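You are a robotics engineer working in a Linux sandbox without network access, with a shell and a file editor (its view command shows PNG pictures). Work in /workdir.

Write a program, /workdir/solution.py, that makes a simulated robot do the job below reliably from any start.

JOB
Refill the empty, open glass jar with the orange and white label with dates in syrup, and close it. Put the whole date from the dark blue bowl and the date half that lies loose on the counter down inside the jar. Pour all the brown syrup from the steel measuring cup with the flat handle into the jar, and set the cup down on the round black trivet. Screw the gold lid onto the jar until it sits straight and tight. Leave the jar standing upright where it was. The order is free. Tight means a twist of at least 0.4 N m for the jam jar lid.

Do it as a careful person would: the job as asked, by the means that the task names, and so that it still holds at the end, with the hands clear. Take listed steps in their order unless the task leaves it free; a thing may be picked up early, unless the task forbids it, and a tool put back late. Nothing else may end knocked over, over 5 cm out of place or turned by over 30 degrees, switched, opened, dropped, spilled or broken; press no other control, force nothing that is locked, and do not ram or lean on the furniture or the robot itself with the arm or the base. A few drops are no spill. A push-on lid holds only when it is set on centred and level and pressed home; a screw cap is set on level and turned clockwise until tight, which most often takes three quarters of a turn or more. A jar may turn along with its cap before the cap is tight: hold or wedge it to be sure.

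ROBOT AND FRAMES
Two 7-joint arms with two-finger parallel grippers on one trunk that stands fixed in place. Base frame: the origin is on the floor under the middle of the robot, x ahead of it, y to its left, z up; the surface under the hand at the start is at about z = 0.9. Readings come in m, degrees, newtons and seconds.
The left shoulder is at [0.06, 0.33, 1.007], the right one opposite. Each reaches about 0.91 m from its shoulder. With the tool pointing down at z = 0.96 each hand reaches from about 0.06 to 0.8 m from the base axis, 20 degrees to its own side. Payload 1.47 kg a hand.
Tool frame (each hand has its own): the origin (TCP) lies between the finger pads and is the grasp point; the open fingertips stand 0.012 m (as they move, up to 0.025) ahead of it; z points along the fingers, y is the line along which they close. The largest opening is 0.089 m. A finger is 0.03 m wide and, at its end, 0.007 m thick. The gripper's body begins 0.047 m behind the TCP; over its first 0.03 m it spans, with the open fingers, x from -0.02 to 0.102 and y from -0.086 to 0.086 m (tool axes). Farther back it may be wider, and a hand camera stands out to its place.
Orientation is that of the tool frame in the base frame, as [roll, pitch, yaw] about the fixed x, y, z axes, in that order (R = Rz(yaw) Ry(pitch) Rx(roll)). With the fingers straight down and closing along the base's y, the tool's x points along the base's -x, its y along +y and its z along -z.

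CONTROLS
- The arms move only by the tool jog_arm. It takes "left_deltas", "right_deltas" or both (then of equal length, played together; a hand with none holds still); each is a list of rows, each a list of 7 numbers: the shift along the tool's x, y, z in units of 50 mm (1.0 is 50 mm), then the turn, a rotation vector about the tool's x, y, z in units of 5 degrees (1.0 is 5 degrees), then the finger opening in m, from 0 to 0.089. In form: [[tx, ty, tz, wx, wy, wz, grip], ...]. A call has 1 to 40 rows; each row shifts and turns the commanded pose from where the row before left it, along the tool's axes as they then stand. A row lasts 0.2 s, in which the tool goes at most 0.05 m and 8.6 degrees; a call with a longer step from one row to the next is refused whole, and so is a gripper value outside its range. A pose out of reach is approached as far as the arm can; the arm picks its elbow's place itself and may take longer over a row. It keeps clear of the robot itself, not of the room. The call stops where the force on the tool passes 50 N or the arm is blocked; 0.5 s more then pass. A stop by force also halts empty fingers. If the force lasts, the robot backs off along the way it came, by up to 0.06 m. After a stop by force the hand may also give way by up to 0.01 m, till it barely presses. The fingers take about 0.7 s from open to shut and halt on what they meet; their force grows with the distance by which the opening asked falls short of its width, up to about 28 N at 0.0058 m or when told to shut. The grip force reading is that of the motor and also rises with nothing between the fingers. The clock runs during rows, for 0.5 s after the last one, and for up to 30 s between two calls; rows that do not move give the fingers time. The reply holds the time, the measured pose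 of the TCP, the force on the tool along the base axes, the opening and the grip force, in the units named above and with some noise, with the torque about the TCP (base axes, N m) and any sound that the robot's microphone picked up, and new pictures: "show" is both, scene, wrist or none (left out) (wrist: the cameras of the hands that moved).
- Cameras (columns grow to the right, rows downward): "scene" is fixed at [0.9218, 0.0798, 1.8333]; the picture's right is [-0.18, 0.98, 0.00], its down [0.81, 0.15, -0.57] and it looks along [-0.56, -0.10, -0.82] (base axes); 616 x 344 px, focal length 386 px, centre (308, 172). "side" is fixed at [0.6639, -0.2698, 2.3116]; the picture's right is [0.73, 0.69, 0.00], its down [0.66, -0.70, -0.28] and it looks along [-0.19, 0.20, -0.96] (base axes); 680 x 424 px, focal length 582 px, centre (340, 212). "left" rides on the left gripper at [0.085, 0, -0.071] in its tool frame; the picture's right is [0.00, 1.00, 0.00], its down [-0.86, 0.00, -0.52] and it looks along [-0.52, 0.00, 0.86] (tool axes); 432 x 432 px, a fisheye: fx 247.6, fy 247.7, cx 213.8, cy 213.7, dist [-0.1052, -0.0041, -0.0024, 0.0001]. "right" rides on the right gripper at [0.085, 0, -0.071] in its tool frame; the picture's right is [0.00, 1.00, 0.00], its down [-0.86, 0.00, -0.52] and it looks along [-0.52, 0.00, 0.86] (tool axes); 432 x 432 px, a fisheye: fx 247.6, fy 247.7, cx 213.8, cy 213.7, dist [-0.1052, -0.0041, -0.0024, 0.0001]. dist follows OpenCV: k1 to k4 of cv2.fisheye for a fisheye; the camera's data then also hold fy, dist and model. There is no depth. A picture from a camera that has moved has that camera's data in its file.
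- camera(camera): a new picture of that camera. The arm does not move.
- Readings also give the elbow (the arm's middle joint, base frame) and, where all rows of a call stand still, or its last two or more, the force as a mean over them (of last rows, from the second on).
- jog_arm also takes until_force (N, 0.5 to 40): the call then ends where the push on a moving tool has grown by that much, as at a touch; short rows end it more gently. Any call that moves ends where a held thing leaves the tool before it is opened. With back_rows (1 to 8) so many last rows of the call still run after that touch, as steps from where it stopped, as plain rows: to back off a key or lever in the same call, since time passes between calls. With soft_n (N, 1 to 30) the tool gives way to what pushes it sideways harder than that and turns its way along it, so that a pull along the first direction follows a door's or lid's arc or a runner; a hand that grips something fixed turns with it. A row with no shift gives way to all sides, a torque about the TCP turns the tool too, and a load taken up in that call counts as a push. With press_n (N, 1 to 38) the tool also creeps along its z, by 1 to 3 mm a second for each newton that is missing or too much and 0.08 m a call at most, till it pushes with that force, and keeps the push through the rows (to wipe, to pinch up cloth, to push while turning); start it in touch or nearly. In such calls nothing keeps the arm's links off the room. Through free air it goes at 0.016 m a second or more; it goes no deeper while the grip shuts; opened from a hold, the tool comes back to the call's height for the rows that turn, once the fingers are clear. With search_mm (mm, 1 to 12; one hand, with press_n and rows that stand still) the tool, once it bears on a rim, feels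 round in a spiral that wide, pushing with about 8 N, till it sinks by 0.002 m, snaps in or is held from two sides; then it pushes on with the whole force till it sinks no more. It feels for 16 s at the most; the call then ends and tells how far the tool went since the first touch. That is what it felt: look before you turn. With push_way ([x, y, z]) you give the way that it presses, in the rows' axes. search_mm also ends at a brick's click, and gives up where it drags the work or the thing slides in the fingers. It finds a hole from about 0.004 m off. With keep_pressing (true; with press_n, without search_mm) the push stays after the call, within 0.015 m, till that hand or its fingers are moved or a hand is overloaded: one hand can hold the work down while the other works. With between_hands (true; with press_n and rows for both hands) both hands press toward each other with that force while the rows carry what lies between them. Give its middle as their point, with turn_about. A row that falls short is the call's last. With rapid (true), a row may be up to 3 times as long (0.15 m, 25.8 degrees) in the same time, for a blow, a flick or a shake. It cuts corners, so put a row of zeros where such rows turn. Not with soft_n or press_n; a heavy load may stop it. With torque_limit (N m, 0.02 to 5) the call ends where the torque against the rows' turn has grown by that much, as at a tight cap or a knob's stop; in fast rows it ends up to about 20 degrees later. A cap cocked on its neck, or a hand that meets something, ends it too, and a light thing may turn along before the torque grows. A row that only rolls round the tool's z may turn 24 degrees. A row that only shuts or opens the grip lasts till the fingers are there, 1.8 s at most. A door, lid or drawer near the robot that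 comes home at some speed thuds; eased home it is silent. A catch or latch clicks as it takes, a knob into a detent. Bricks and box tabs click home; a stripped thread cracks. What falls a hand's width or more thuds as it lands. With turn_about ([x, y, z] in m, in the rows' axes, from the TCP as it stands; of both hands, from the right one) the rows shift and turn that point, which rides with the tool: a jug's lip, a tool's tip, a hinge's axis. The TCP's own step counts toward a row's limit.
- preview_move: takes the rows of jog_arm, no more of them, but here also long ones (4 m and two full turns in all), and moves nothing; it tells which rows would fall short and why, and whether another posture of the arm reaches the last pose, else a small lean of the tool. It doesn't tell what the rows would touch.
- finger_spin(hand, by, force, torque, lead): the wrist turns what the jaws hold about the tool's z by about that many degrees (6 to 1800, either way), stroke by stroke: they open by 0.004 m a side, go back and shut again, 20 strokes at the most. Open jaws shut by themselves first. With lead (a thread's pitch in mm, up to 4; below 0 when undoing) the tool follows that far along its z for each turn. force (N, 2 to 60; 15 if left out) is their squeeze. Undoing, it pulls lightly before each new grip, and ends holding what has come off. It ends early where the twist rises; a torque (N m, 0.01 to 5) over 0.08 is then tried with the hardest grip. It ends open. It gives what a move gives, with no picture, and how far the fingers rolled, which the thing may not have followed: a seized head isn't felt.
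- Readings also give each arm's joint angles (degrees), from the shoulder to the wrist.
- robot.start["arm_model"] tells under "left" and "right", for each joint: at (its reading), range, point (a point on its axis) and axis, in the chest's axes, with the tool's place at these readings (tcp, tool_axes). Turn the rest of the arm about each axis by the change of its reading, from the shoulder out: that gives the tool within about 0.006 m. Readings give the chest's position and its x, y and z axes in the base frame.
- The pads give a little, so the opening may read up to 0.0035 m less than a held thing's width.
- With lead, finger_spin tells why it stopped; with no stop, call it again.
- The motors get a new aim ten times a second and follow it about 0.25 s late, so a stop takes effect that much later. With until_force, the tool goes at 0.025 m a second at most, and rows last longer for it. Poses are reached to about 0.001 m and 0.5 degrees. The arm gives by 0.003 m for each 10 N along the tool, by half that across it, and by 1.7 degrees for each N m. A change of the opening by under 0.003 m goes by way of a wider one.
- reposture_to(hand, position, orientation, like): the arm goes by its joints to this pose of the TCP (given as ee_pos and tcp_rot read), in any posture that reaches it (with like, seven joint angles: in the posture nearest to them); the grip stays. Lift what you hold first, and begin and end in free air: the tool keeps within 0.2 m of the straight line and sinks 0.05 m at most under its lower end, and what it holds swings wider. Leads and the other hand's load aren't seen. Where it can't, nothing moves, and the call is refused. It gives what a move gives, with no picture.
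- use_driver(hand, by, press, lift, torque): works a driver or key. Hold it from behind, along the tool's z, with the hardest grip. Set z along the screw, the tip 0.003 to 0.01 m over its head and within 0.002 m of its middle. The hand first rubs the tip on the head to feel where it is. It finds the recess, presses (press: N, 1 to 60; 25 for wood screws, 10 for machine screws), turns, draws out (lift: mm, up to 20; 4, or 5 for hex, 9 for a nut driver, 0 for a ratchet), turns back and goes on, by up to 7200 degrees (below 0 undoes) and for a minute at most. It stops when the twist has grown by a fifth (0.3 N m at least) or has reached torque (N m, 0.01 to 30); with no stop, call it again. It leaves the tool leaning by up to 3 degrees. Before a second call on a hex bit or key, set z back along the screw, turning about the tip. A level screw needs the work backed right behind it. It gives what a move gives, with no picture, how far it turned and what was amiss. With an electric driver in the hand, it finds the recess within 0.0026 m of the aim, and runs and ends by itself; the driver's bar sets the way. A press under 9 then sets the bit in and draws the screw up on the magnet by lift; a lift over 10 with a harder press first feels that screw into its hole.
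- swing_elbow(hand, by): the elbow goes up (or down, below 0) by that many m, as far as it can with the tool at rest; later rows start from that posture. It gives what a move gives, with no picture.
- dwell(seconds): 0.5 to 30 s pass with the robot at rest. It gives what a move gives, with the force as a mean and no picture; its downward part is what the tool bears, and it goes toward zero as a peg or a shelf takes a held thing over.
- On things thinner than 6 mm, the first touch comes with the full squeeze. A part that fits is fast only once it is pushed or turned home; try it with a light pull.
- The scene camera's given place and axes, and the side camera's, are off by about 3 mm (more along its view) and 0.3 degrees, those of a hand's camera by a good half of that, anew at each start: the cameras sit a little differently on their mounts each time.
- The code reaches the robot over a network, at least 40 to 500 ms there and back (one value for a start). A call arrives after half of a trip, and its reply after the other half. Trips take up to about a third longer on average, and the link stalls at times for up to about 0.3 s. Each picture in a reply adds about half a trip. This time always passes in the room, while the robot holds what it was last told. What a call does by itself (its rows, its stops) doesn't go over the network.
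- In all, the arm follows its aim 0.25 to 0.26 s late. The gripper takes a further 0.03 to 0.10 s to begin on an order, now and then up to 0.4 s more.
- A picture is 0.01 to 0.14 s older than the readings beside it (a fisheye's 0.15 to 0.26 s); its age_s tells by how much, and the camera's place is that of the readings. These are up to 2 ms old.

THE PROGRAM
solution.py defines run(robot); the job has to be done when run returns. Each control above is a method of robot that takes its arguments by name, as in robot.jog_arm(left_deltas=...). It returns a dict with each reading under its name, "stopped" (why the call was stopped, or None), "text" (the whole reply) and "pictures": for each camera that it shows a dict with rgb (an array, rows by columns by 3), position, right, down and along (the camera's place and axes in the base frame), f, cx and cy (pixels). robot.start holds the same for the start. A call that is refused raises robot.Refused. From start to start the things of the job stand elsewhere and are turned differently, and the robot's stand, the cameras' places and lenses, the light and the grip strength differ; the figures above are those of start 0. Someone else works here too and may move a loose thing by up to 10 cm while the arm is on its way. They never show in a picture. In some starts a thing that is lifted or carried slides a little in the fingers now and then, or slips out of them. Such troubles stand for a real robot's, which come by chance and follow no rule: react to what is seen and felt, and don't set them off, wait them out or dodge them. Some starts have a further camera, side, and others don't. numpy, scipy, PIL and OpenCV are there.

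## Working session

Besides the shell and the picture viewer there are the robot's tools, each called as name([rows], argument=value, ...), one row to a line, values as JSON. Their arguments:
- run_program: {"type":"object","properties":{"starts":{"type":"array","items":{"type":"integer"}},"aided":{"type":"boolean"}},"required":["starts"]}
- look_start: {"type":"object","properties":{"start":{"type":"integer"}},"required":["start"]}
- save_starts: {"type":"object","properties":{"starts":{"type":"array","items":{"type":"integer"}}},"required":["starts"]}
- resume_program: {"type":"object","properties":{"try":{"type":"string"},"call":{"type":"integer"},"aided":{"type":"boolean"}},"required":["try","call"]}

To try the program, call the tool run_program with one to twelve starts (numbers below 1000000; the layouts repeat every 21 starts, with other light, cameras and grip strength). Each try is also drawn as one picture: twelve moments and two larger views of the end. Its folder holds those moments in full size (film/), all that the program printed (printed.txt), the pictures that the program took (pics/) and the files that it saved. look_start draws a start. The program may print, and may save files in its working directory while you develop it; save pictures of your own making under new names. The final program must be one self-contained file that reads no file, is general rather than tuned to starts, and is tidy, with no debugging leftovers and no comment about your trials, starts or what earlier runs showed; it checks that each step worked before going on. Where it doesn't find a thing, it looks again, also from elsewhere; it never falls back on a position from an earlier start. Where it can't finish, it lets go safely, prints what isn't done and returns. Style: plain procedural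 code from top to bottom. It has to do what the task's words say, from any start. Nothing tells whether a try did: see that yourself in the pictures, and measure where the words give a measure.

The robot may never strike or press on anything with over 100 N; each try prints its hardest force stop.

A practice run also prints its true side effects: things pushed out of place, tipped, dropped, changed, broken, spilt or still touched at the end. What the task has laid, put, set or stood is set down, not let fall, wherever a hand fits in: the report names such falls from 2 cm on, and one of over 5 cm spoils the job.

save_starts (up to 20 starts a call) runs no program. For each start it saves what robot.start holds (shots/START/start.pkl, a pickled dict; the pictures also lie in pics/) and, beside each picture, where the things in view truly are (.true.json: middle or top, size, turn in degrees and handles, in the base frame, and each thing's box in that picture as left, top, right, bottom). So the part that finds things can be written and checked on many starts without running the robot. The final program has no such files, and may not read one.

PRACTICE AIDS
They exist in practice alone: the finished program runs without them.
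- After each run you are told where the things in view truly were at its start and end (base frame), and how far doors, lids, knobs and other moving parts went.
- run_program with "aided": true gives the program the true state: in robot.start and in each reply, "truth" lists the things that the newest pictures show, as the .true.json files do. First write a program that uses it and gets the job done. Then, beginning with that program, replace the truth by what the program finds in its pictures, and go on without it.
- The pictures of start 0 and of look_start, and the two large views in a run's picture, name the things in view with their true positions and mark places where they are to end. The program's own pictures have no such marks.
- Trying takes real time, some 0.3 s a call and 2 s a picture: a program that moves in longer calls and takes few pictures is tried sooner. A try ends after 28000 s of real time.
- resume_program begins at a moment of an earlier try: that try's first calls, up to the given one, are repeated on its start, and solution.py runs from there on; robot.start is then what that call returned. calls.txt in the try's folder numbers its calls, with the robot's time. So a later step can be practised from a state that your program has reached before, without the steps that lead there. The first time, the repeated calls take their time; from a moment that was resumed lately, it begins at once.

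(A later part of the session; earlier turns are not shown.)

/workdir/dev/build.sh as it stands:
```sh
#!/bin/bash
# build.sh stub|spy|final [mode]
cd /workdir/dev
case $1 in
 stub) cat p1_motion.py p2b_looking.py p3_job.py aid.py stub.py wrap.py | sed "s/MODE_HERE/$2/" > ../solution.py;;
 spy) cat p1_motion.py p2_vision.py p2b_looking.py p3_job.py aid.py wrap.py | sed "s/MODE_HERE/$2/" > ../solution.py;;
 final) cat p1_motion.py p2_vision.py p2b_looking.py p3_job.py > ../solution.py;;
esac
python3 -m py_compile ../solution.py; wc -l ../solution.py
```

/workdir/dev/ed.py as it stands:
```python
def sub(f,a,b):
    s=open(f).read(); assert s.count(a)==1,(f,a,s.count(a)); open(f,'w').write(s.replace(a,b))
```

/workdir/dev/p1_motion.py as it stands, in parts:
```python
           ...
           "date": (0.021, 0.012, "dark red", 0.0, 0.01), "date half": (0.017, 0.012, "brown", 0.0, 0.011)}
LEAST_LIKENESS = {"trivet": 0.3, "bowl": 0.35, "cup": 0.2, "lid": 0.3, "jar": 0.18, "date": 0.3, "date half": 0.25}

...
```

```bash
cd /workdir/dev; cat p2_vision.py p2b_looking.py
```

```text
# ---------------------------------------------------------------- finding things in pictures

def tones(rgb):
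    """Brightness, redness and blueness of each pixel, on a log scale."""
    red, green, blue = np.log(rgb.astype(np.float32) + 10).transpose(2, 0, 1)
    return np.dstack([green - np.percentile(green, 70), red - green, blue - green])


def sample(picture, points):
    """The tones that a hand camera sees at points in the room; NaN where it does not see them."""
    x, y, z = ((points - picture["position"]) @ picture[axis] for axis in ("right", "down", "along"))
    off_axis = np.hypot(x, y) + 1e-9
    angle = np.arctan2(off_axis, z)
    scale = angle * np.polyval([*picture["dist"][::-1], 1], angle ** 2) / off_axis
    pixel = [picture["cy"] + picture["fy"] * y * scale, picture["cx"] + picture["f"] * x * scale]
    seen = np.stack([ndimage.map_coordinates(picture["tones"][..., i], pixel, order=1, cval=np.nan)
                     for i in range(3)], -1)
    return np.where(angle[..., None] < np.radians(58), seen, np.nan)


def ramp(value, zero, one):
    return np.nan_to_num(np.clip((value - zero) / (one - zero), 0, 1))


def looks(colour, seen):
    """How much the tones look like the named colour, from 0 to 1."""
    bright, red, blue = np.moveaxis(seen, -1, 0)
    if colour == "gold":
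        return ramp(-blue - red, 0.15, 0.35) * ramp(np.abs(red - 0.16), 0.3, 0.17)
    if colour == "grey":
        return ramp(np.abs(red) + np.abs(blue), 0.55, 0.3) * ramp(bright, 0.35, 0.05)
    if colour == "blue":
        return ramp(blue, 0.05, 0.25)
    if colour == "dark red":
        return ramp(red + blue, 0.1, 0.25) * ramp(np.abs(red - 0.58), 0.33, 0.18)
    return ramp(np.abs(red - 0.42), 0.32, 0.2) * ramp(-blue - red, 0.4, 0.25)


def level_grid(centre, ahead, aside, step):
    x, y = np.meshgrid(np.arange(-ahead, ahead, step), np.arange(-aside, aside, step), indexing="ij")
    return centre + np.dstack([x, y, 0 * x])


def within(grid, place, radius):
    return np.linalg.norm((grid - place)[..., :2], axis=-1) < radius


def edges(picture, grid, seen):
    """Edge strength from 0 to 1 on a level grid, with twice the edge's direction as its phase."""
    pixels = np.linalg.norm(grid - picture["position"], axis=2) / picture["f"] / (grid[1, 0, 0] - grid[0, 0, 0])
    along_x, along_y = np.gradient(cv2.GaussianBlur(seen, (3, 3), 0.7) * [1, 1.5, 1], axis=(0, 1))
    slope = (along_x + 1j * along_y) * pixels[..., None]
    return np.nan_to_num((slope ** 2).sum(2)) / (np.nansum(np.abs(slope) ** 2, 2) + 0.045 ** 2)


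def spread(image, kernel):
    return cv2.filter2D(image.astype(np.float32), -1, kernel.astype(np.float32), borderType=cv2.BORDER_CONSTANT)


def likeness(picture, grid, name):
    """How much each place on a level grid looks like the middle of the thing, and its turn there."""
    long, short, colour, inner, outer = OUTLINE[name]
    step = grid[1, 0, 0] - grid[0, 0, 0]
    seen = sample(picture, grid)
    edge = edges(picture, grid, seen)
    reach = step * np.arange(-int(long / step) - 13, int(long / step) + 14)
    around = reach[:, None] + 1j * reach
    turns = np.arange(0, 180, 180 if long == short else 15)
    fits = []
    for turn in np.exp(1j * np.radians(turns)):
        u, v = (around / turn).real, (around / turn).imag
        outside = (np.hypot(u / long, v / short) - 1) * np.sqrt(long * short)
        band = np.exp(-0.5 * (outside / step) ** 2)
        kernel = band / band.sum() * np.exp(2j * np.angle((u / long ** 2 + 1j * v / short ** 2) * turn))
        halves = [spread(edge.real, 2 * half * kernel.real) + spread(edge.imag, 2 * half * kernel.imag)
                  for half in (np.abs(u) / long > np.abs(v) / short, np.abs(u) / long <= np.abs(v) / short)]
        fits.append(np.sqrt(np.prod(np.maximum(halves, 0), 0)))
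    patch = (np.abs(around) >= inner) & (np.abs(around) <= outer)
    coloured = ramp(spread(looks(colour, seen), patch / patch.sum()), 0.1, 0.5)
    if name in DATES + ("jar's foot",):
        ring = np.abs(np.abs(around) - long - 0.009) < 0.003
        ground = looks("brown", seen) * (1 - np.abs(edge))
        if "bowl" in state["things"]:
            ground[within(grid, state["things"]["bowl"]["at"], RADIUS["bowl"])] = 1
        coloured *= 0.5 + ramp(spread(ground, ring / ring.sum()), 0.3, 0.8)
    return np.max(fits, 0) * coloured + 0 * seen[..., 0], turns[np.argmax(fits, 0)]


def agreed_likeness(pictures, grid, name):
    """The likeness and the turn over all pictures, the steeper views counting more."""
    total, weight, direction = 0.0, 0.3, 0j
    for picture in pictures:
        score, turn = likeness(picture, grid, name)
        sight = grid - picture["position"]
        steep = np.isfinite(score) * (sight[..., 2] / np.linalg.norm(sight, axis=2)) ** 4
        share = steep * ndimage.maximum_filter(np.nan_to_num(score), 3)
        total, weight, direction = total + share, weight + steep, direction + share * np.exp(2j * np.radians(turn))
    return total / weight, np.angle(direction, deg=True) / 2


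def find_handle(pictures, rim):
    """The azimuth of a cup's handle, a grey strip with an edge on each side, and how clearly it shows."""
    azimuths = np.arange(0, 360, 2)
    way = np.exp(1j * np.radians(azimuths))[:, None, None]
    flat = way * (np.linspace(0.05, HANDLE_END - 0.01, 16)[:, None] + 1j * np.array([-0.014, -0.005, 0.005, 0.014]))
    points = rim + np.stack([flat.real, flat.imag, 0 * flat.real], -1)
    clarity = []
    for picture in pictures:
        seen = sample(picture, points)
        left, across, right = np.moveaxis(np.linalg.norm(np.diff(seen * [0.5, 1, 1], axis=2), axis=3), 2, 0)
        steel = ramp(np.abs(seen[:, :, 1:3, 1:]).mean(2).sum(2), 0.5, 0.3)
        clarity.append((ramp(np.minimum(left, right) - 0.3 * across, 0.05, 0.25) * steel).mean(1))
    clarity = ndimage.gaussian_filter1d(np.sort(clarity, 0)[-2:].mean(0), 1, mode="wrap")
    return float(azimuths[clarity.argmax()]), clarity.max()


def search_grid(name, centre, ahead, aside, step):
    """Where the outline of a thing would be: on the counter, on the trivet or in the bowl."""
    grid = level_grid(at_height(centre, TOP[name] - WIDEST_BELOW_TOP.get(name, 0)), ahead, aside, step)
    for carrier, floor in (("trivet", TOP["trivet"]), ("bowl", BOWL_FLOOR)):
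        if name in MAY_CARRY[carrier] and carrier in state["things"]:
            grid[within(grid, state["things"][carrier]["at"], RADIUS[carrier]), 2] += floor - COUNTER
    return grid


def free_for(grid, name):
    """The places where no other known thing stands in the way of this one."""
    free = np.ones(grid.shape[:-1], bool)
    for other, thing in state["things"].items():
        stackable = name in MAY_CARRY.get(other, ()) or other in MAY_CARRY.get(name, ())
        if other != name and not stackable:
            free &= ~within(grid, thing["at"], OUTLINE[other][1] + OUTLINE[name][1])
    return free


def find_anywhere(pictures, name, top=None):
    """The likeliest place of a thing on the whole counter, or None."""
    grid = search_grid(name, [0.52, 0.0], 0.38, 0.62, 0.002)
    if top:
        grid[..., 2] = top
    score, turns = agreed_likeness(pictures, grid, name)
    if name == "jar":
        foot = grid - (TOP["jar"] - COUNTER - 0.003) * UP
        score = np.sqrt(score * agreed_likeness(pictures, foot, "jar's foot")[0])
    score *= free_for(grid, name)
    found = []
    for _ in range(4):
        best = np.unravel_index(score.argmax(), score.shape)
        at = grid[best] + WIDEST_BELOW_TOP.get(name, 0) * UP
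        turn, clarity = find_handle(pictures, at) if name == "cup" else (turns[best], 1.0)
        found.append({"at": at, "turn": turn, "likeness": score[best] * clarity})
        score[within(grid, at, 0.05)] = 0
    thing = max(found, key=lambda candidate: candidate["likeness"])
    return thing if thing["likeness"] > LEAST_LIKENESS[name] else None


def ring_sharpness(picture, centre, radius, angle_step):
    """How well the edges near a radius line up with level circles round a centre."""
    flat = np.outer(np.exp(1j * np.radians(np.arange(0, 360, angle_step))), radius + np.arange(-0.004, 0.005, 0.0004))
    slope = np.nan_to_num(np.diff(sample(picture, centre + np.dstack([flat.real, flat.imag, 0 * flat.real])), axis=1))
    slope /= np.sqrt(1 + (slope ** 2).sum(2, keepdims=True) / 0.08 ** 2)
    return (slope.mean(0) ** 2).sum()


def exact_centre(picture, rough, radius):
    """The middle of a round thing's top, to a fraction of a pixel."""
    start = max(level_grid(rough, 0.007, 0.007, 0.0008).reshape(-1, 3),
                key=lambda place: ring_sharpness(picture, place, radius, 8))
    shift = minimize(lambda change: -ring_sharpness(picture, start + [*change, 0], radius, 3), np.zeros(2),
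                     method="Nelder-Mead", options={"initial_simplex": 0.0007 * np.eye(3, 2), "xatol": 2e-5}).x
    return start + [*shift, 0]


def find_near(picture, name):
    """Where a thing is in one picture, within 6 cm of where it was thought to be, or None."""
    below = WIDEST_BELOW_TOP.get(name, 0) * UP
    centre = state["things"][name]["at"] - below
    grid = level_grid(centre, RADIUS[name] + 0.075, RADIUS[name] + 0.075, 0.001)
    score, turns = likeness(picture, grid, name)
    score = np.nan_to_num(score) * within(grid, centre, 0.06) * free_for(grid, name)
    best = np.unravel_index(score.argmax(), score.shape)
    if score[best] < 0.2:
        return None
    at = exact_centre(picture, grid[best], OUTLINE[name][0]) if name in ("jar", "lid", "cup") else grid[best] + below
    return {"at": at, "turn": find_handle([picture], at)[0] if name == "cup" else turns[best], "likeness": score[best]}


def find_clutter(pictures):
    """The counter's front edge, and points that fill all else on it: no camera sees bare wood through them."""
    grid = level_grid(np.array([0.55, 0.0, COUNTER]), 0.45, 0.75, 0.01)
    points = grid + np.arange(0, 0.23, 0.02)[:, None, None, None] * UP
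    free = np.zeros(points.shape[:-1], bool)
    for picture in pictures:
        seen = sample(picture, points)
        wood = np.median(seen[0][looks("brown", seen[0]) > 0.5], axis=0)
        free |= (np.abs(seen - wood) < [0.5, 0.16, 0.2]).all(-1)
    first_row = np.argmax(free[0].mean(1) > 0.75)
    free[0, :first_row + 3] = True
    for x, y, radius, _ in posts():
        free[0] |= within(grid, [x, y, 0], radius + 0.035)
    free[0] = ~ndimage.binary_opening(~free[0], np.ones((2, 2)))
    return grid[first_row, 0, 0], KDTree(points[np.cumsum(free, 0) == 0])


def jar_contents(picture):
    """A measure that grows with each date on the jar's floor, seen from straight above."""
    floor = at_height(state["things"]["jar"]["at"], COUNTER + 0.012)
    grid = level_grid(floor, 0.03, 0.03, 0.001)
    seen = sample(picture, grid)
    return (np.abs(edges(picture, grid, seen)) + looks("dark red", seen))[within(grid, floor, 0.026)].mean()


def syrup_share(picture, rim):
    """The share of the view into the cup that is brown."""
    grid = level_grid(rim, 0.031, 0.031, 0.001)
    _, red, blue = sample(picture, grid[within(grid, rim, 0.031)]).T
    return np.mean(red - blue > 0.6)


# ---------------------------------------------------------------- looking

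def take_picture(hand):
    picture = dict(state["robot"].camera(camera=hand)["pictures"][hand])
    place, axes = pose(hand)
    picture["position"] = place + axes @ state["mount"][hand]
    picture["tones"] = tones(picture["rgb"])
    state["picture"] = picture
    return picture


def overview(shift):
    """Pictures of the whole counter from six places high above it."""
    pictures = []
    for hand, side in SIDE.items():
        park(OTHER[hand])
        for ahead, aside, lean in ((0.44, 0.29, 24), (0.36 - 0.1 * side, 0.02, 17 - 7 * side), (0.27, 0.24, 10)):
            travel(hand, np.array([ahead, side * aside, COUNTER + 0.31]) + shift, tool_axes(0, lean))
            jog(hand, still_rows(hand, 1))
            pictures.append(take_picture(hand))
    return pictures


def survey():
    """Find all things afresh, looking again from other places while one is missing."""
    wanted = [name for name in LEAST_LIKENESS if name not in state["in jar"]]
    things = {}
    for shift in ([0, 0, 0], [0.05, 0.06, -0.05], [0.03, -0.06, -0.07]):
        pictures = overview(shift)
        state["things"] = things
        for name in wanted:
            thing = things.get(name) or find_anywhere(pictures, name)
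            if name == "lid" and not thing:
                thing = find_anywhere(pictures, name, LID_SEATED)
                if thing:
                    things["jar"] = {"at": at_height(thing["at"], TOP["jar"])}
            if thing:
                things[name] = thing
        state["front edge"], state["clutter"] = find_clutter(pictures)
        if len(things) == len(wanted):
            return
    missing = [name for name in ("trivet", "cup", "lid", "jar") if name not in things]
    if missing:
        raise RuntimeError(f"the {missing[0]} is nowhere to be seen")


def camera_over(hand, place, azimuth):
    """Bring the camera straight above a place, turned about as asked, and keep a load off the counter's edge."""
    poses, costs = [], []
    for turn in np.arange(-160, 181, 20):
        for lean in (0, 12, 24):
            axes = leaning_out(hand, place, tool_axes(azimuth + turn), lean)
            tcp = at_height(place - axes @ CAMERA_IN_HAND, TRAVEL)
            near_edge = max(0, state["front edge"] + 0.2 - tcp[0]) * (hand in state["way back"])
            poses.append((tcp, axes))
            costs.append(0.25 * abs(turn) + 0.6 * lean + 400 * near_edge)
    (tcp, axes), value = choose_pose(hand, poses, state["grip"][hand], costs=np.array(costs))
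    if not np.isfinite(value):
        raise RuntimeError(f"the {hand} camera cannot get there")
    travel(hand, tcp, axes)
    jog(hand, still_rows(hand, 2))


def look_down(hand, name, azimuth=None):
    """Measure a thing from straight above, following it if it has been moved a little."""
    for _ in range(4):
        at = state["things"][name]["at"]
        camera_over(hand, at, outward(hand, at) if azimuth is None else azimuth)
        seen = find_near(take_picture(hand), name)
        if seen is None:
            break
        state["things"][name] = seen
        if apart(seen["at"], at) < 0.012:
            return seen
    raise RuntimeError(f"the {name} is not where it was")


def confirm_unmoved(name, *hands):
    """A last look, from where the hands are, before going to a thing."""
    for hand in hands:
        seen = find_near(take_picture(hand), name)
        if seen and apart(seen["at"], state["things"][name]["at"]) < (0.005 if name == "jar" else 0.012):
            return
    raise RuntimeError(f"the {name} is not where it was")


def calibrate(hand):
    """Learn how the camera sits on its mount from two opposite views of the lid."""
    park(OTHER[hand])
    views = []
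    for turn in (-80, 80):
        at = look_down(hand, "lid", outward(hand, state["things"]["lid"]["at"]) + turn)["at"]
        views.append((at[:2], pose(hand)[1][:2, :2]))
    offset = np.linalg.lstsq(views[0][1] - views[1][1], views[1][0] - views[0][0], rcond=None)[0]
    if np.linalg.norm(offset) > 0.008:
        raise RuntimeError(f"the views of the {hand} camera do not agree")
    state["mount"][hand] = state["mount"][hand] + [*offset, 0]
```

```bash
cd /workdir/dev; cat p3_job.py
```

```text
# ---------------------------------------------------------------- taking hold and letting go

def holds(hand, narrowest=0.005, widest=0.084):
    return narrowest < reading(hand, "finger_gap") < widest and reading(hand, "gripper_force") > 1.5


def on_fingertips(point, axes, gap):
    """The tool's place when the fingertips are centred over a point and their lowest corner is level with it."""
    low_corner = 0.015 * abs(axes[2, 0]) + (gap / 2 + 0.005) * abs(axes[2, 1])
    return point + low_corner * UP - tip_ahead(gap) * axes[:, 2]


def plan_grasp(hand, name):
    """The best pose for gripping the lid or a date from above, and its value."""
    at, turn = state["things"][name]["at"], state["things"][name]["turn"]
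    poses, costs = [], []
    if name == "lid":
        for skew in range(-165, 181, 15):
            poses.append((at + LID_BELOW_TCP * UP, tool_axes(outward(hand, at) + skew)))
            costs.append(0.02 * abs(skew))
    else:
        for flip, skew, lean in product((0, 180), (0, -20, 20), (0, 3, 6, 9, 12, 16, 20, 25)):
            axes = leaning_out(hand, at, tool_axes(turn + flip + skew), lean)
            poses.append((on_fingertips(at - (TOP[name] - COUNTER) * UP, axes, OPENING[name]), axes))
            costs.append(6 * lean + abs(skew))
    without = (name, "bowl") if name == "date" else (name,) + ("jar",) * lid_on_jar()
    return choose_pose(hand, poses, OPENING[name], without, np.array(costs), state["margin"][name])


def drag_clear(name):
    """Pull a small thing away from its nearest tall neighbour with the shut fingertips."""
    hand = nearer_hand(state["things"][name]["at"])
    park(OTHER[hand])
    at = look_down(hand, name)["at"]
    goals = np.array([at + 0.06 * heading(azimuth) for azimuth in range(0, 360, 15)])
    goals = goals[goals[:, 0] > state["front edge"] + 0.03]
    columns = np.stack([goals, (at + goals) / 2, goals + 0.08 * UP], 1)
    goal = goals[clearance(columns, np.array([0.02, 0.02, 0.06]), (name,)).argmax()]
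    poses, costs = [], []
    for azimuth, roll, lean in product(range(0, 360, 30), range(0, 360, 90), (10, 20, 30, 40)):
        axes = tool_axes(azimuth, lean) @ turned(UP, roll)
        low_edge = np.array([0.015, 0.007, tip_ahead(0)]) * -np.sign(axes[2].round(3))
        poses.append((at - axes @ low_edge, axes))
        costs.append(lean + 60 * abs(axes[2, 0]))
    (place, axes), value = choose_pose(hand, poses, 0.0, (name,), np.array(costs))
    if not np.isfinite(value):
        raise RuntimeError(f"no hand can get at the {name}")
    travel(hand, *lifted(hand, place, axes))
    state["grip"][hand] = 0.0
    move_exactly(hand, place + HOVER * UP, axes)
    if feel_down(hand, place[2] - 0.005, force=2.0, step=0.002):
        touch = state["aim"][hand][0]
        glide(hand, [(touch, axes)] * 5 + [(touch + goal - at, axes)], step=0.003,
              press_n=3, push_way=(-axes[2]).tolist())
    rise(hand)
    set_grip(hand, WIDE_OPEN)
    state["things"][name]["at"] = (at + goal) / 2
    look_down(hand, name)


def hand_for(name):
    """The hand that best reaches both a small thing and the jar, making room round the thing if need be."""
    jar = state["things"]["jar"]["at"]
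    for _ in range(3):
        values = {hand: plan_grasp(hand, name)[1] - 400 * max(0, apart(jar, shoulder(hand)) - 0.58) for hand in SIDE}
        hand = max(values, key=values.get)
        if np.isfinite(values[hand]):
            return hand
        drag_clear(name)
    raise RuntimeError(f"no hand can get at the {name}")


def reach_around(hand, name, place, axes):
    """Bring the open fingers down on both sides of a thing."""
    state["grip"][hand] = OPENING[name]
    move_exactly(hand, place + HOVER * UP, axes)
    confirm_unmoved(name, hand)
    touched = feel_down(hand, place[2] + 0.004, force=2.5, step=0.003)
    if not touched:
        feel_down(hand, place[2] - (0.003 if name in DATES else 0), force=2.0, step=0.001)
    if pose(hand)[0][2] > place[2] + (0.008 if name == "date" else 0.004):
        state["margin"][name] += 0.005
        raise RuntimeError(f"the hand met something beside the {name}")
    state["way back"][hand] = [pose(hand)]


def go_to_small_thing(name):
    """Put the fingers of the better hand round the lid or a date; gives that hand."""
    hand = hand_for(name)
    park(OTHER[hand])
    (_, axes), _ = plan_grasp(hand, name)
    look_down(hand, name, camera_side(axes))
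    (place, axes), value = plan_grasp(hand, name)
    if not np.isfinite(value):
        raise RuntimeError(f"the {hand} hand cannot get at the {name}")
    travel(hand, *lifted(hand, place, axes))
    reach_around(hand, name, place, axes)
    return hand


def put_back(hand, way):
    """Take a held thing back along the way it came and lower it until it stands."""
    place, axes = pose(hand)
    nearest = int(np.argmin([np.linalg.norm(stop - place) + 0.1 * np.linalg.norm(tool - axes) for stop, tool in way]))
    if nearest > 0:
        glide(hand, way[nearest:0:-1], step=0.02, turn=5)
    elif apart(place, way[0][0]) > 0.01:
        travel(hand, *lifted(hand, *way[0]))
    glide(hand, [way[0]], step=0.003, until_force=3.0)


def let_go(hand):
    """Put down whatever the hand carries, open the fingers and take the hand away."""
    state["aim"][hand] = pose(hand)
    way = state["way back"].pop(hand, None)
    if way and holds(hand):
        put_back(hand, way)
    set_grip(hand, reading(hand, "finger_gap") + 0.016)
    rise(hand)
    set_grip(hand, WIDE_OPEN)
    park(hand)


# ---------------------------------------------------------------- the dates

def pinch_gently(hand):
    """Shut step by step until the fingers squeeze lightly: a full grip crushes a date."""
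    for _ in range(12):
        set_grip(hand, min(0.031, reading(hand, "finger_gap") - 0.0034))
        if reading(hand, "finger_gap") < 0.008:
            return False
        if reading(hand, "finger_gap") > state["grip"][hand] + 0.0023 and reading(hand, "gripper_force") > 4:
            return True
    return holds(hand)


def release_in_mouth(hand, name):
    """Lower the held date into the jar's mouth, as far as the fingers allow, and let it slide in."""
    mouth = look_down(hand, "jar")["at"]
    if not holds(hand):
        raise RuntimeError(f"the {name} slipped out")
    state["contents"] = jar_contents(state["picture"])
    axes = state["aim"][hand][1]
    place = on_fingertips(mouth + 0.002 * UP, axes, 0.03)
    move(hand, place + 0.02 * UP - 0.055 * heading(camera_side(axes)), rest=2)
    confirm_unmoved("jar", hand)
    move_exactly(hand, place + 0.012 * UP, axes, step=0.015)
    if feel_down(hand, place[2], force=2.0, step=0.002):
        move(hand, pose(hand)[0] + 0.0015 * UP)
    del state["way back"][hand], state["things"][name]
    set_grip(hand, reading(hand, "finger_gap") + 0.006)
    rise(hand)
    set_grip(hand, WIDE_OPEN)


def put_in_jar(name):
    hand = nearer_hand(state["things"]["jar"]["at"])
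    if name in state["things"]:
        hand = go_to_small_thing(name)
        if not pinch_gently(hand):
            raise RuntimeError(f"the fingers missed the {name}")
        rise(hand)
        if not holds(hand):
            raise RuntimeError(f"the {name} slipped out")
        release_in_mouth(hand, name)
    park(OTHER[hand])
    for turn in (0, 80, -80):
        look_down(hand, "jar", outward(hand, state["things"]["jar"]["at"]) + turn)
        contents = jar_contents(state["picture"])
        if contents > state["contents"] + 0.07:
            state["contents"] = contents
            state["in jar"].append(name)
            return
    raise RuntimeError(f"the {name} does not show in the jar")


# ---------------------------------------------------------------- the syrup

def tool_for_cup(rim, azimuth, lean):
    """The tool pose that puts the middle of the held cup's rim at a place, its lip toward azimuth."""
    axes = tool_axes(azimuth, lean)
    return rim - axes @ RIM_IN_HAND, axes


def pour_pose(azimuth, lean, tilt):
    """The lip stays over the near half of the jar's mouth and sinks as the cup tilts clear of the neck."""
    height = np.interp(tilt, [0, 40, 60, 80], [0.075, 0.038, 0.025, 0.018])
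    lip = state["things"]["jar"]["at"] - 0.006 * heading(azimuth) + height * UP
    return tool_for_cup(lip - RADIUS["cup"] * tool_axes(azimuth, -tilt)[:, 0], azimuth, lean - tilt)


def level_path(start, goal, turn):
    """Smoothly from one pose to another, turning about the upright only, so that a cup stays level."""
    return [(start[0] + share * (goal[0] - start[0]), turned(UP, (share - 1) * turn) @ goal[1])
            for share in (1 - np.cos(np.linspace(0, np.pi, 13)[1:])) / 2]


def pour_path(start, lean, turn):
    azimuth = camera_side(start[1]) + turn
    return (level_path(start, pour_pose(azimuth, lean, 0), turn)
            + [pour_pose(azimuth, lean, tilt) for tilt in np.linspace(0, FULL_TILT + 8, 10)])


def stand_path(stand, start, lean, turn):
    azimuth = camera_side(start[1]) + turn
    rim = stand + (TOP["cup"] - COUNTER) * UP
    above = tool_for_cup(at_height(rim, TRAVEL + 0.005), azimuth, lean)
    return level_path(start, above, turn) + [tool_for_cup(rim, azimuth, lean)]


def rate_paths(hand, joints, paths):
    """How easily and how clear of things the arm follows each path with the cup from its posture."""
    least, room = np.full(len(paths), 30.0), np.full(len(paths), 0.02)
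    for poses in zip(*paths):
        places, axes = (np.array(part) for part in zip(*poses))
        joints, miss = follow(hand, joints, places, axes, 5)
        centres, radii = arm_balls(hand, joints, WIDE_OPEN)
        least = np.minimum(least, np.where(miss < 0.002, ease(hand, joints), -100))
        room = np.minimum(room, clearance(centres, radii, ("cup", "trivet")))
        room = np.minimum(room, (centres[:, :, 2] - radii).min(1) - COUNTER)
    return np.where((least > 2) & (room > 0.005), least + 1000 * room, -np.inf)


def plan_cup_grip(hand, onward_path):
    """The best way to grip the cup and take it on: its value, lean, skew to the handle, turn and posture."""
    cup = state["things"]["cup"]
    choices, paths, costs = [], [], []
    for lean, skew in product((5, 20, 35), (-50, -25, 0, 25, 50)):
        reach = 0.635 + 0.26 * np.sin(np.radians(lean))
        short_of_trivet = max(0, apart(state["things"]["trivet"]["at"], shoulder(hand)) - reach)
        place, axes = tool_for_cup(cup["at"], cup["turn"] + 180 + skew, lean)
        above = (at_height(place, TRAVEL + 0.005), axes)
        found, value = postures(hand, [above])
        for turn in range(-220, 221, 20):
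            path = [above, (place, axes), above] + onward_path(above, lean, turn)
            for posture in np.unique(found[value > 2].round(1), axis=0):
                choices.append((lean, skew, turn, posture))
                paths.append(path)
                costs.append(0.05 * (lean + abs(skew)) + 0.02 * abs(turn) + 1000 * short_of_trivet)
    if not paths:
        return (-np.inf,)
    value = rate_paths(hand, [choice[3] for choice in choices], paths) - costs
    return value.max(), *choices[value.argmax()]


def carry(hand, poses, **options):
    state["way back"][hand] += poses
    if not glide(hand, poses, rest=2, **options) or not holds(hand, 0.06):
        raise RuntimeError("the cup was stopped or lost on its way")


def take_cup(hand, onward_path):
    """Grip the cup across its rim, its handle away from the camera, and lift it; gives the planned turn."""
    cup = look_down(hand, "cup", state["things"]["cup"]["turn"] + 180)
    value, *plan = plan_cup_grip(hand, onward_path)
    if not np.isfinite(value):
        raise RuntimeError("no arm finds a way for the cup")
    lean, skew, turn, posture = plan
    place, axes = tool_for_cup(cup["at"], cup["turn"] + 180 + skew, lean)
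    above = (at_height(place, TRAVEL + 0.005), axes)
    travel(hand, *above, posture)
    reach_around(hand, "cup", place, axes)
    set_grip(hand, 2 * RADIUS["cup"] + 0.003)
    set_grip(hand, 0)
    if not holds(hand, 0.07):
        raise RuntimeError("the fingers missed the cup")
    state["cup grip"] = (lean, skew)
    carry(hand, level_path((place, axes), above, 0))
    return turn


def carry_over(hand, stand):
    """Carry the cup above a place, with its handle clear of other things; gives where the handle points."""
    start, (lean, skew) = state["aim"][hand], state["cup grip"]
    turns = np.arange(-270, 271, 15)
    paths = [stand_path(stand, start, lean, turn) for turn in turns]
    handles = camera_side(start[1]) + turns + 180 - skew
    ends = np.array([stand + HANDLE_END * heading(handle) + 0.045 * UP for handle in handles])
    value = (rate_paths(hand, np.tile(reading(hand, "joint angles"), (len(paths), 1)), paths) - 0.01 * np.abs(turns)
             + 120 * np.minimum(0.25, np.linalg.norm((ends - state["things"]["jar"]["at"])[:, :2], axis=1))
             + 1000 * np.minimum(0.02, clearance(ends[:, None], np.array([0.01]), ("cup", "trivet"))))
    if not np.isfinite(value.max()):
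        raise RuntimeError(f"the {hand} arm finds no way to set the cup down")
    carry(hand, paths[value.argmax()][:-1])
    return handles[value.argmax()]


def set_cup_down(hand, stand, handle):
    rim = stand + (TOP["cup"] - COUNTER) * UP
    axes = state["aim"][hand][1]
    place = rim - axes @ RIM_IN_HAND
    carry(hand, [(place + 0.018 * UP, axes)], step=0.015)
    if not feel_down(hand, place[2] - 0.012, force=2.0, step=0.002):
        raise RuntimeError("the cup met nothing to stand on")
    del state["way back"][hand]
    set_grip(hand, WIDE_OPEN)
    rise(hand)
    state["things"]["cup"] = {"at": rim, "turn": handle}


def hand_for_cup(onward_path):
    """The hand that can take the cup along such a path. If neither can, the cup goes to a free spot between them."""
    nearer = nearer_hand(state["things"]["cup"]["at"])
    for hand in (nearer, OTHER[nearer]):
        if np.isfinite(plan_cup_grip(hand, onward_path)[0]):
            park(OTHER[hand])
            return hand
    spots = level_grid(np.array([state["front edge"] + 0.17, 0.0, COUNTER]), 0.1, 0.2, 0.02).reshape(-1, 3)
    room = clearance(spots[:, None], np.zeros(1), ("cup",))
    spot = spots[np.argmax(np.minimum(room, 0.08) - 0.2 * np.abs(spots[:, 1]))]
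    park(OTHER[nearer])
    take_cup(nearer, partial(stand_path, spot))
    set_cup_down(nearer, spot, carry_over(nearer, spot))
    raise RuntimeError("the cup first had to be brought within better reach")


def pour_syrup():
    hand = hand_for_cup(pour_path)
    look_down(hand, "jar")
    turn = take_cup(hand, pour_path)
    lean, start = state["cup grip"][0], state["aim"][hand]
    azimuth = camera_side(start[1]) + turn
    place, axes = pour_pose(azimuth, lean, 0)
    carry(hand, level_path(start, (place - 0.035 * heading(azimuth), axes), turn), step=0.02, turn=5)
    confirm_unmoved("jar", hand)
    level_stops = len(state["way back"][hand])
    for steepest in (FULL_TILT, FULL_TILT + 8):
        tilts = np.r_[0:30:2.5, 30:steepest + 1]
        carry(hand, [pour_pose(azimuth, lean, tilt) for tilt in tilts], step=0.008)
        state["reply"] = state["robot"].dwell(seconds=6)
        carry(hand, [pour_pose(azimuth, lean, tilt) for tilt in np.linspace(steepest, 0, 24)])
        del state["way back"][hand][level_stops:]
        if syrup_share(take_picture(hand), place + axes @ RIM_IN_HAND) < 0.02:
            return
    raise RuntimeError("syrup is left in the cup")


def set_cup_on_trivet():
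    trivet = state["things"]["trivet"]["at"]
    if not state["way back"]:
        to_trivet = partial(stand_path, trivet)
        take_cup(hand_for_cup(to_trivet), to_trivet)
    hand = next(iter(state["way back"]))
    handle = carry_over(hand, trivet)
    confirm_unmoved("trivet", hand, OTHER[hand])
    set_cup_down(hand, trivet, handle)
    hand = nearer_hand(trivet)
    park(OTHER[hand])
    if apart(look_down(hand, "cup", handle + 180)["at"], trivet) > 0.03:
        raise RuntimeError("the cup does not stand well on the trivet")


# ---------------------------------------------------------------- the lid

def lid_on_jar():
    return bool(state["things"]["lid"]["at"][2] > TOP["jar"])


def feel_lid_top(hand):
    """The height of the lid on the jar, found by a light touch in its middle."""
    park(OTHER[hand])
    at = look_down(hand, "lid")["at"]
    state["things"]["jar"]["at"] = at_height(at, TOP["jar"])
    axes = state["aim"][hand][1]
    place = on_fingertips(at_height(at, LID_SEATED), axes, 0.01)
    set_grip(hand, 0.01)
    move(hand, place + 0.016 * UP)
    if not feel_down(hand, place[2] - 0.008, force=2.0, step=0.0015):
        raise RuntimeError("the lid is not on the jar")
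    at[2] = LID_SEATED + pose(hand)[0][2] - place[2]
    rise(hand)
    set_grip(hand, WIDE_OPEN)
    return at[2]


def set_lid_on():
    if lid_on_jar() and feel_lid_top(nearer_hand(state["things"]["jar"]["at"])) < LID_SEATED + 0.002:
        return
    hand = go_to_small_thing("lid")
    set_grip(hand, 0)
    rise(hand)
    if not holds(hand, 0.055, 0.066):
        raise RuntimeError("the lid is not in the fingers")
    seat = at_height(look_down(hand, "jar")["at"], LID_SEATED + LID_BELOW_TCP)
    axes = tool_axes(camera_side(state["aim"][hand][1]))
    move(hand, seat + 0.03 * UP - 0.06 * axes[:, 0], axes, rest=2)
    confirm_unmoved("jar", hand)
    move_exactly(hand, seat + 0.018 * UP, axes, step=0.015)
    if not feel_down(hand, seat[2] - 0.007, force=2.0, step=0.002) or not holds(hand, 0.055):
        raise RuntimeError("the lid did not meet the jar")
    for feeling in ({}, {"search_mm": 5}):
        if pose(hand)[0][2] > seat[2] + 0.002:
            jog(hand, still_rows(hand, 10), press_n=3, **feeling)
    del state["way back"][hand]
    set_grip(hand, OPENING["lid"])
    rise(hand)
    state["things"]["lid"]["at"] = at_height(seat, LID_SEATED)
    if feel_lid_top(hand) > LID_SEATED + 0.002:
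        raise RuntimeError("the lid does not sit level on the jar's neck")


def hold_pose(azimuth):
    axes = tool_axes(azimuth, HOLD_LEAN)
    return at_height(state["things"]["lid"]["at"], COUNTER + 0.045) - 0.005 * axes[:, 2], axes


def plan_closing():
    """Which hand holds the jar and from which side, so that the other can turn the lid from above."""
    jar = state["things"]["jar"]["at"]
    azimuths = np.arange(-180, 180, 10)
    plans = []
    for holder, turner in OTHER.items():
        holding = [hold_pose(azimuth) for azimuth in azimuths]
        joints, hold_ease = best_postures(holder, [(at_height(place, TRAVEL), axes) for place, axes in holding])
        joints, miss = follow(holder, joints, *(np.array(part) for part in zip(*holding)), 8)
        hold_ease = np.where(miss < 0.002, np.minimum(hold_ease, ease(holder, joints)), -100)
        centres, radii = arm_balls(holder, joints, WIDE_OPEN)
        room = clearance(centres, radii, ("jar", "lid"))
        room = np.minimum(room, (centres[:, -6:, 2] - radii[-6:]).min(1) - COUNTER)

        turning, turn_ease = best_postures(turner, [(jar + 0.04 * UP, tool_axes(azimuth)) for azimuth in azimuths])
        others, other_radii = arm_balls(turner, turning, WIDE_OPEN)
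        between = np.linalg.norm(centres[:, :, None] - others[:, None, -8:], axis=3) - radii[:, None] - other_radii[-8:]
        room = np.minimum(room, between.min((1, 2)))
        roll_left = state["robot"].start["arm_model"][turner]["range"][6][1] - np.abs(turning[:, 6]) - STROKE / 2
        least = np.minimum(np.minimum(hold_ease, turn_ease), roll_left + 10)
        value = np.where((least > 3) & (room > 0.004), np.minimum(least, 25) + 800 * np.minimum(room, 0.035), -np.inf)
        plans += [(value[i], holder, azimuth, turning[i]) for i, azimuth in enumerate(azimuths)]
    value, holder, azimuth, posture = max(plans, key=lambda plan: plan[0])
    if not np.isfinite(value):
        raise RuntimeError("no hand can get at the jar's side")
    return holder, azimuth, posture


def hold_jar(hand, azimuth):
    place, axes = hold_pose(azimuth)
    behind = place - 0.015 * heading(azimuth)
    travel(hand, at_height(behind, TRAVEL), axes)
    move_exactly(hand, at_height(behind, TOP["jar"] + 0.04), axes)
    confirm_unmoved("lid", hand)
    if feel_down(hand, place[2], force=3.0, step=0.005):
        raise RuntimeError("the hand met something beside the jar")
    move_exactly(hand, place, axes, step=0.005)
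    set_grip(hand, 2 * RADIUS["jar"] + 0.003)
    set_grip(hand, 0)
    if not holds(hand, 0.066, 0.076):
        raise RuntimeError("the fingers missed the jar")


def regrip_lid(hand, place, azimuth):
    set_grip(hand, 0.072)
    state["aim"][hand] = pose(hand)
    move_exactly(hand, place, tool_axes(azimuth), turn=8)
    set_grip(hand, 0)
    if not holds(hand, 0.055, 0.066):
        raise RuntimeError("the fingers missed the lid")


def twist(hand):
    """One clockwise stroke that presses lightly; gives how far it got before the lid was snug."""
    before = camera_side(pose(hand)[1])
    rows = [[0, 0, 0, 0, 0, STROKE / 18 / 5, 0]] * 18
    if jog(hand, still_rows(hand, 2) + rows, press_n=5, torque_limit=0.25):
        return STROKE
    return (before - camera_side(pose(hand)[1]) + 180) % 360 - 180


def tighten(hand):
    """Turn on in small steps until the lid is well tight; gives the highest twist that it bore."""
    highest = 0.0
    for _ in range(14):
        jog(hand, [[0, 0, 0, 0, 0, 0.3, 0]] * 3)
        highest = max(highest, reading(hand, "torque")[2])
        if highest > 1.5 * TIGHT:
            break
    return highest


def screw_lid_tight():
    set_lid_on()
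    holder, azimuth, posture = plan_closing()
    hand = OTHER[holder]
    park(holder)
    centre = look_down(hand, "lid")["at"]
    park(hand)
    if apart(look_down(holder, "lid", azimuth)["at"], centre) > 0.005:
        raise RuntimeError("the jar has moved")
    hold_jar(holder, azimuth)

    place = at_height(centre, LID_SEATED + 0.006)
    high = lifted(hand, place, tool_axes(azimuth), TRAVEL + 0.05)
    travel(hand, *high, follow(hand, [posture], *high, 8)[0][0])
    move(hand, place + HOVER * UP, tool_axes(azimuth))
    turned_by = 0
    for _ in range(14):
        regrip_lid(hand, place, azimuth + STROKE / 2)
        turned_by += twist(hand)
        if state["reply"]["stopped"]:
            break
    regrip_lid(hand, place, azimuth + STROKE / 2)
    highest = tighten(hand)
    set_grip(hand, OPENING["lid"])
    state["aim"][hand] = pose(hand)
    rise(hand, TRAVEL + 0.05)
    let_go(hand)
    let_go(holder)
    print(f"The lid was turned by {turned_by:.0f} degrees and bore a twist of {highest:.2f} N m.")
    if highest < 1.2 * TIGHT:
        raise RuntimeError("the lid is not tight yet")
    if feel_lid_top(hand) > LID_SEATED - 0.001:
        raise RuntimeError("the lid has not gone down its thread")
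    park(hand)


# ---------------------------------------------------------------- the job

def free_hands():
    for hand in sorted(SIDE, key=lambda side: -pose(side)[0][2]):
        try:
            let_go(hand)
        except (RuntimeError, state["robot"].Refused) as trouble:
            print(f"While letting go: {trouble}.")


def attempt(step, arguments):
    """Try a step a few times, letting go and looking afresh after each failure."""
    for count in range(5):
        try:
            if count or not state["things"]:
                survey()
            step(*arguments)
            return True
        except (RuntimeError, state["robot"].Refused) as trouble:
            print(f"At {state['reply']['time_s']:.0f} s: {trouble}.")
            free_hands()
    return False


def run(robot):
    state.update({"robot": robot, "reply": robot.start, "things": {}, "clutter": KDTree(np.empty((0, 3))),
                  "grip": dict.fromkeys(SIDE, WIDE_OPEN), "mount": dict.fromkeys(SIDE, CAMERA_IN_HAND),
                  "margin": dict.fromkeys(OPENING, 0.005), "way back": {}, "in jar": [], "contents": 0.15})
    state["aim"] = {hand: pose(hand) for hand in SIDE}
    steps = [("checking the right camera", calibrate, ["right"]),
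             ("checking the left camera", calibrate, ["left"]),
             ("putting the date half in the jar", put_in_jar, ["date half"]),
             ("putting the whole date in the jar", put_in_jar, ["date"]),
             ("pouring the syrup", pour_syrup, []),
             ("setting the cup on the trivet", set_cup_on_trivet, []),
             ("screwing the lid on", screw_lid_tight, [])]
    for number, (_, step, arguments) in enumerate(steps):
        if not attempt(step, arguments):
            print("Not done: " + ", ".join(words for words, _, _ in steps[number:]) + ".")
            return
    print("The jar is filled and closed.")
```

```bash
cd /workdir/dev; python3 - <<'E'
from ed import sub
sub("p1_motion.py", '"date": 0.3, "date half": 0.25}', '"date": 0.4, "date half": 0.27}')
E
./build.sh final; python3 - <<'E'
import ast,re
src=open('/workdir/solution.py').read()
t=ast.parse(src)
names=[]
for n in t.body:
    if isinstance(n,ast.FunctionDef): names.append(n.name)
    elif isinstance(n,ast.Assign): names+= [x.id for x in n.targets]
    elif isinstance(n,(ast.Import,ast.ImportFrom)): names+=[a.asname or a.name for a in n.names]
for n in names:
    if len(re.findall(r'\b'+n+r'\b',src))<2: print("unused",n)
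print(max(len(l) for l in src.splitlines()))
E
./build.sh spy; cat aid.py wrap.py | head -150
```

```text
1230 ../solution.py
unused run
120
1300 ../solution.py


# ---- development aids
import pickle, time as _time
NAMES={'date':'date','date half':'date half','jam jar lid':'lid','measuring cup':'cup','orange marmalade jar':'jar','trivet':'trivet','date bowl':'bowl'}
TRUE={}
def brief(h,r):
    f=lambda k,n: '['+' '.join(f'{v:.{n}f}' for v in r[h+'_'+k])+']'
    return f"{h[0]} t{r['time_s']} p{f('ee_pos',4)} r{f('tcp_rot',1)} F{f('contact_force',0)} T{f('torque',2)} g{r[h+'_finger_gap']} {r[h+'_gripper_force']} q{f('joint angles',0)} "+' | '.join(l[:260] for l in r['text'].split('\n') if not l.startswith(('time_s','left_','right_','chest','right joints','left joints','stops so','head pan')))
class Spy:
    def __init__(s,robot):
        s.r=robot; s.start=robot.start; s.Refused=robot.Refused; s.n=0; s.log=open('log.txt','w'); s.take(robot.start); s.last=robot.start; s.tag=''
    def take(s,r):
        for t in r.get('truth',[]):
            if t['name'] in NAMES:
                n=NAMES[t['name']]; o=TRUE.get(n)
                if o is None or np.abs(np.array(o['centre'])-t['centre']).max()>0.0015 or abs(o['yaw']-t['yaw'])>2 or abs(o['tilt']-t['tilt'])>1:
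                    print('      #',n,t['centre'],t['yaw'],t['tilt'],file=s.log)
                TRUE[n]=t
    def __getattr__(s,k):
        def call(**kw):
            import inspect
            who='<'.join(f.function for f in inspect.stack(0)[1:5] if f.function not in('<genexpr>','attempt','jog','run','<module>','_run','glide','_run_code','_run_module_as_main','main'))
            try: r=getattr(s.r,k)(**kw)
            except s.r.Refused as e:
                s.n+=1; print(s.n,k,who,'REFUSED',e,file=s.log,flush=True); raise
            s.n+=1
            if k=='camera':
                print(s.n,'camera',kw['camera'],who,s.tag,file=s.log); s.take(r)
                p=r['pictures'][kw['camera']]
                pickle.dump(dict(pic={**p,'rgb':cv2.imencode('.png',p['rgb'])[1]},cam=kw['camera'],true=dict(TRUE),who=who,tag=s.tag,things=dict(state.get('things',{})),last={a:b for a,b in s.last.items() if a not in('pictures','truth','arm_model')}),open('c%03d.pkl'%s.n,'wb'))
            elif k=='preview_move': print(s.n,k,r['text'][:200],file=s.log)
            else:
                h=kw.get('hand') or ('left' if 'left_deltas' in kw else 'right'); s.last=r
                print(s.n,who,brief(h,r),r.get(h+'_mean force') if k=='dwell' else '',file=s.log,flush=True)
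            return r
        return call
def true_thing(n):
    if n=='bowl' and n not in TRUE: TRUE['bowl']={**TRUE['date'],'centre':[*TRUE['date']['centre'][:2],0.919],'foot_top_z':[0.9,0.938]}
    t=TRUE[n]; c=np.array(t['centre'])
    if n=='cup': c=c-0.0435*heading(t['yaw'])
    return dict(at=at_height(c,t['foot_top_z'][1]),turn=t['yaw'])
_run=run
MODE='MODE_HERE'
def _log(*a): print('   >',*a,file=state['robot'].log,flush=True)
_fn,_fa,_jc,_ss,_fl=find_near,find_anywhere,jar_contents,syrup_share,feel_lid_top
def _say(kind,name,t):
    if t is None: return _log(kind,name,None)
    e=((t['at']-true_thing(name)['at'])*1000).round(1) if name in TRUE else ''
    _log(kind,name,t['at'].round(4),round(float(t['turn'])),round(float(t.get('likeness',0)),2),e)
def find_near(picture,name):
    open('c%03d.%s'%(state['robot'].n,name.replace(' ','_')),'w').close(); t=_fn(picture,name); _say('near',name,t); return t
def find_anywhere(pictures,name,*a): t=_fa(pictures,name,*a); _say('any',name,t); return t
def jar_contents(p): v=_jc(p); _log('contents',round(v,2)); return v
def syrup_share(*p): v=_ss(*p); _log('syrup',round(v,3)); return v
def feel_lid_top(h): v=_fl(h); _log('lidtop',round(v,4)); return v
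def run(robot):
    global rise
    rng=np.random.default_rng(int(robot.start['right_ee_pos'][0]*1e4)+int(robot.start['pictures']['left']['f']*100))
    if 'drop' in MODE:
        _rise=rise; done=set()
        def rise(hand,z=TRAVEL):
            import inspect
            _rise(hand,z); fr=inspect.stack(0)[1]
            key=(fr.function,fr.frame.f_locals.get('name'))
            if fr.function in('put_in_jar','set_lid_on') and holds(hand) and key not in done:
                done.add(key); jar=state['things']['jar']['at']; camera_over(hand,jar,outward(hand,jar)+rng.uniform(-120,120)); p,R=state['aim'][hand]
                g=at_height(jar,p[2])-rng.uniform(0.06,0.09)*heading(camera_side(R))*(1.2 if key[1] is None else 1); g[0]=max(g[0],state['front edge']+0.12)
                move(hand,g,R); grip=state['grip'][hand]; set_grip(hand,reading(hand,'finger_gap')+0.006); set_grip(hand,grip); print('dropped',key)
    _run(Spy(robot))
```

```bash
python3 -c "
for l in (1,4,6,9,10,11,13,14,15,16,17,19):
    b=4200+21*l*3
    print(b+l,(b+l)%21,end='; ')
"
```

```text
4264 1; 4456 4; 4584 6; 4776 9; 4840 10; 4904 11; 5032 13; 5096 14; 5160 15; 5224 16; 5288 17; 5416 19; 
```

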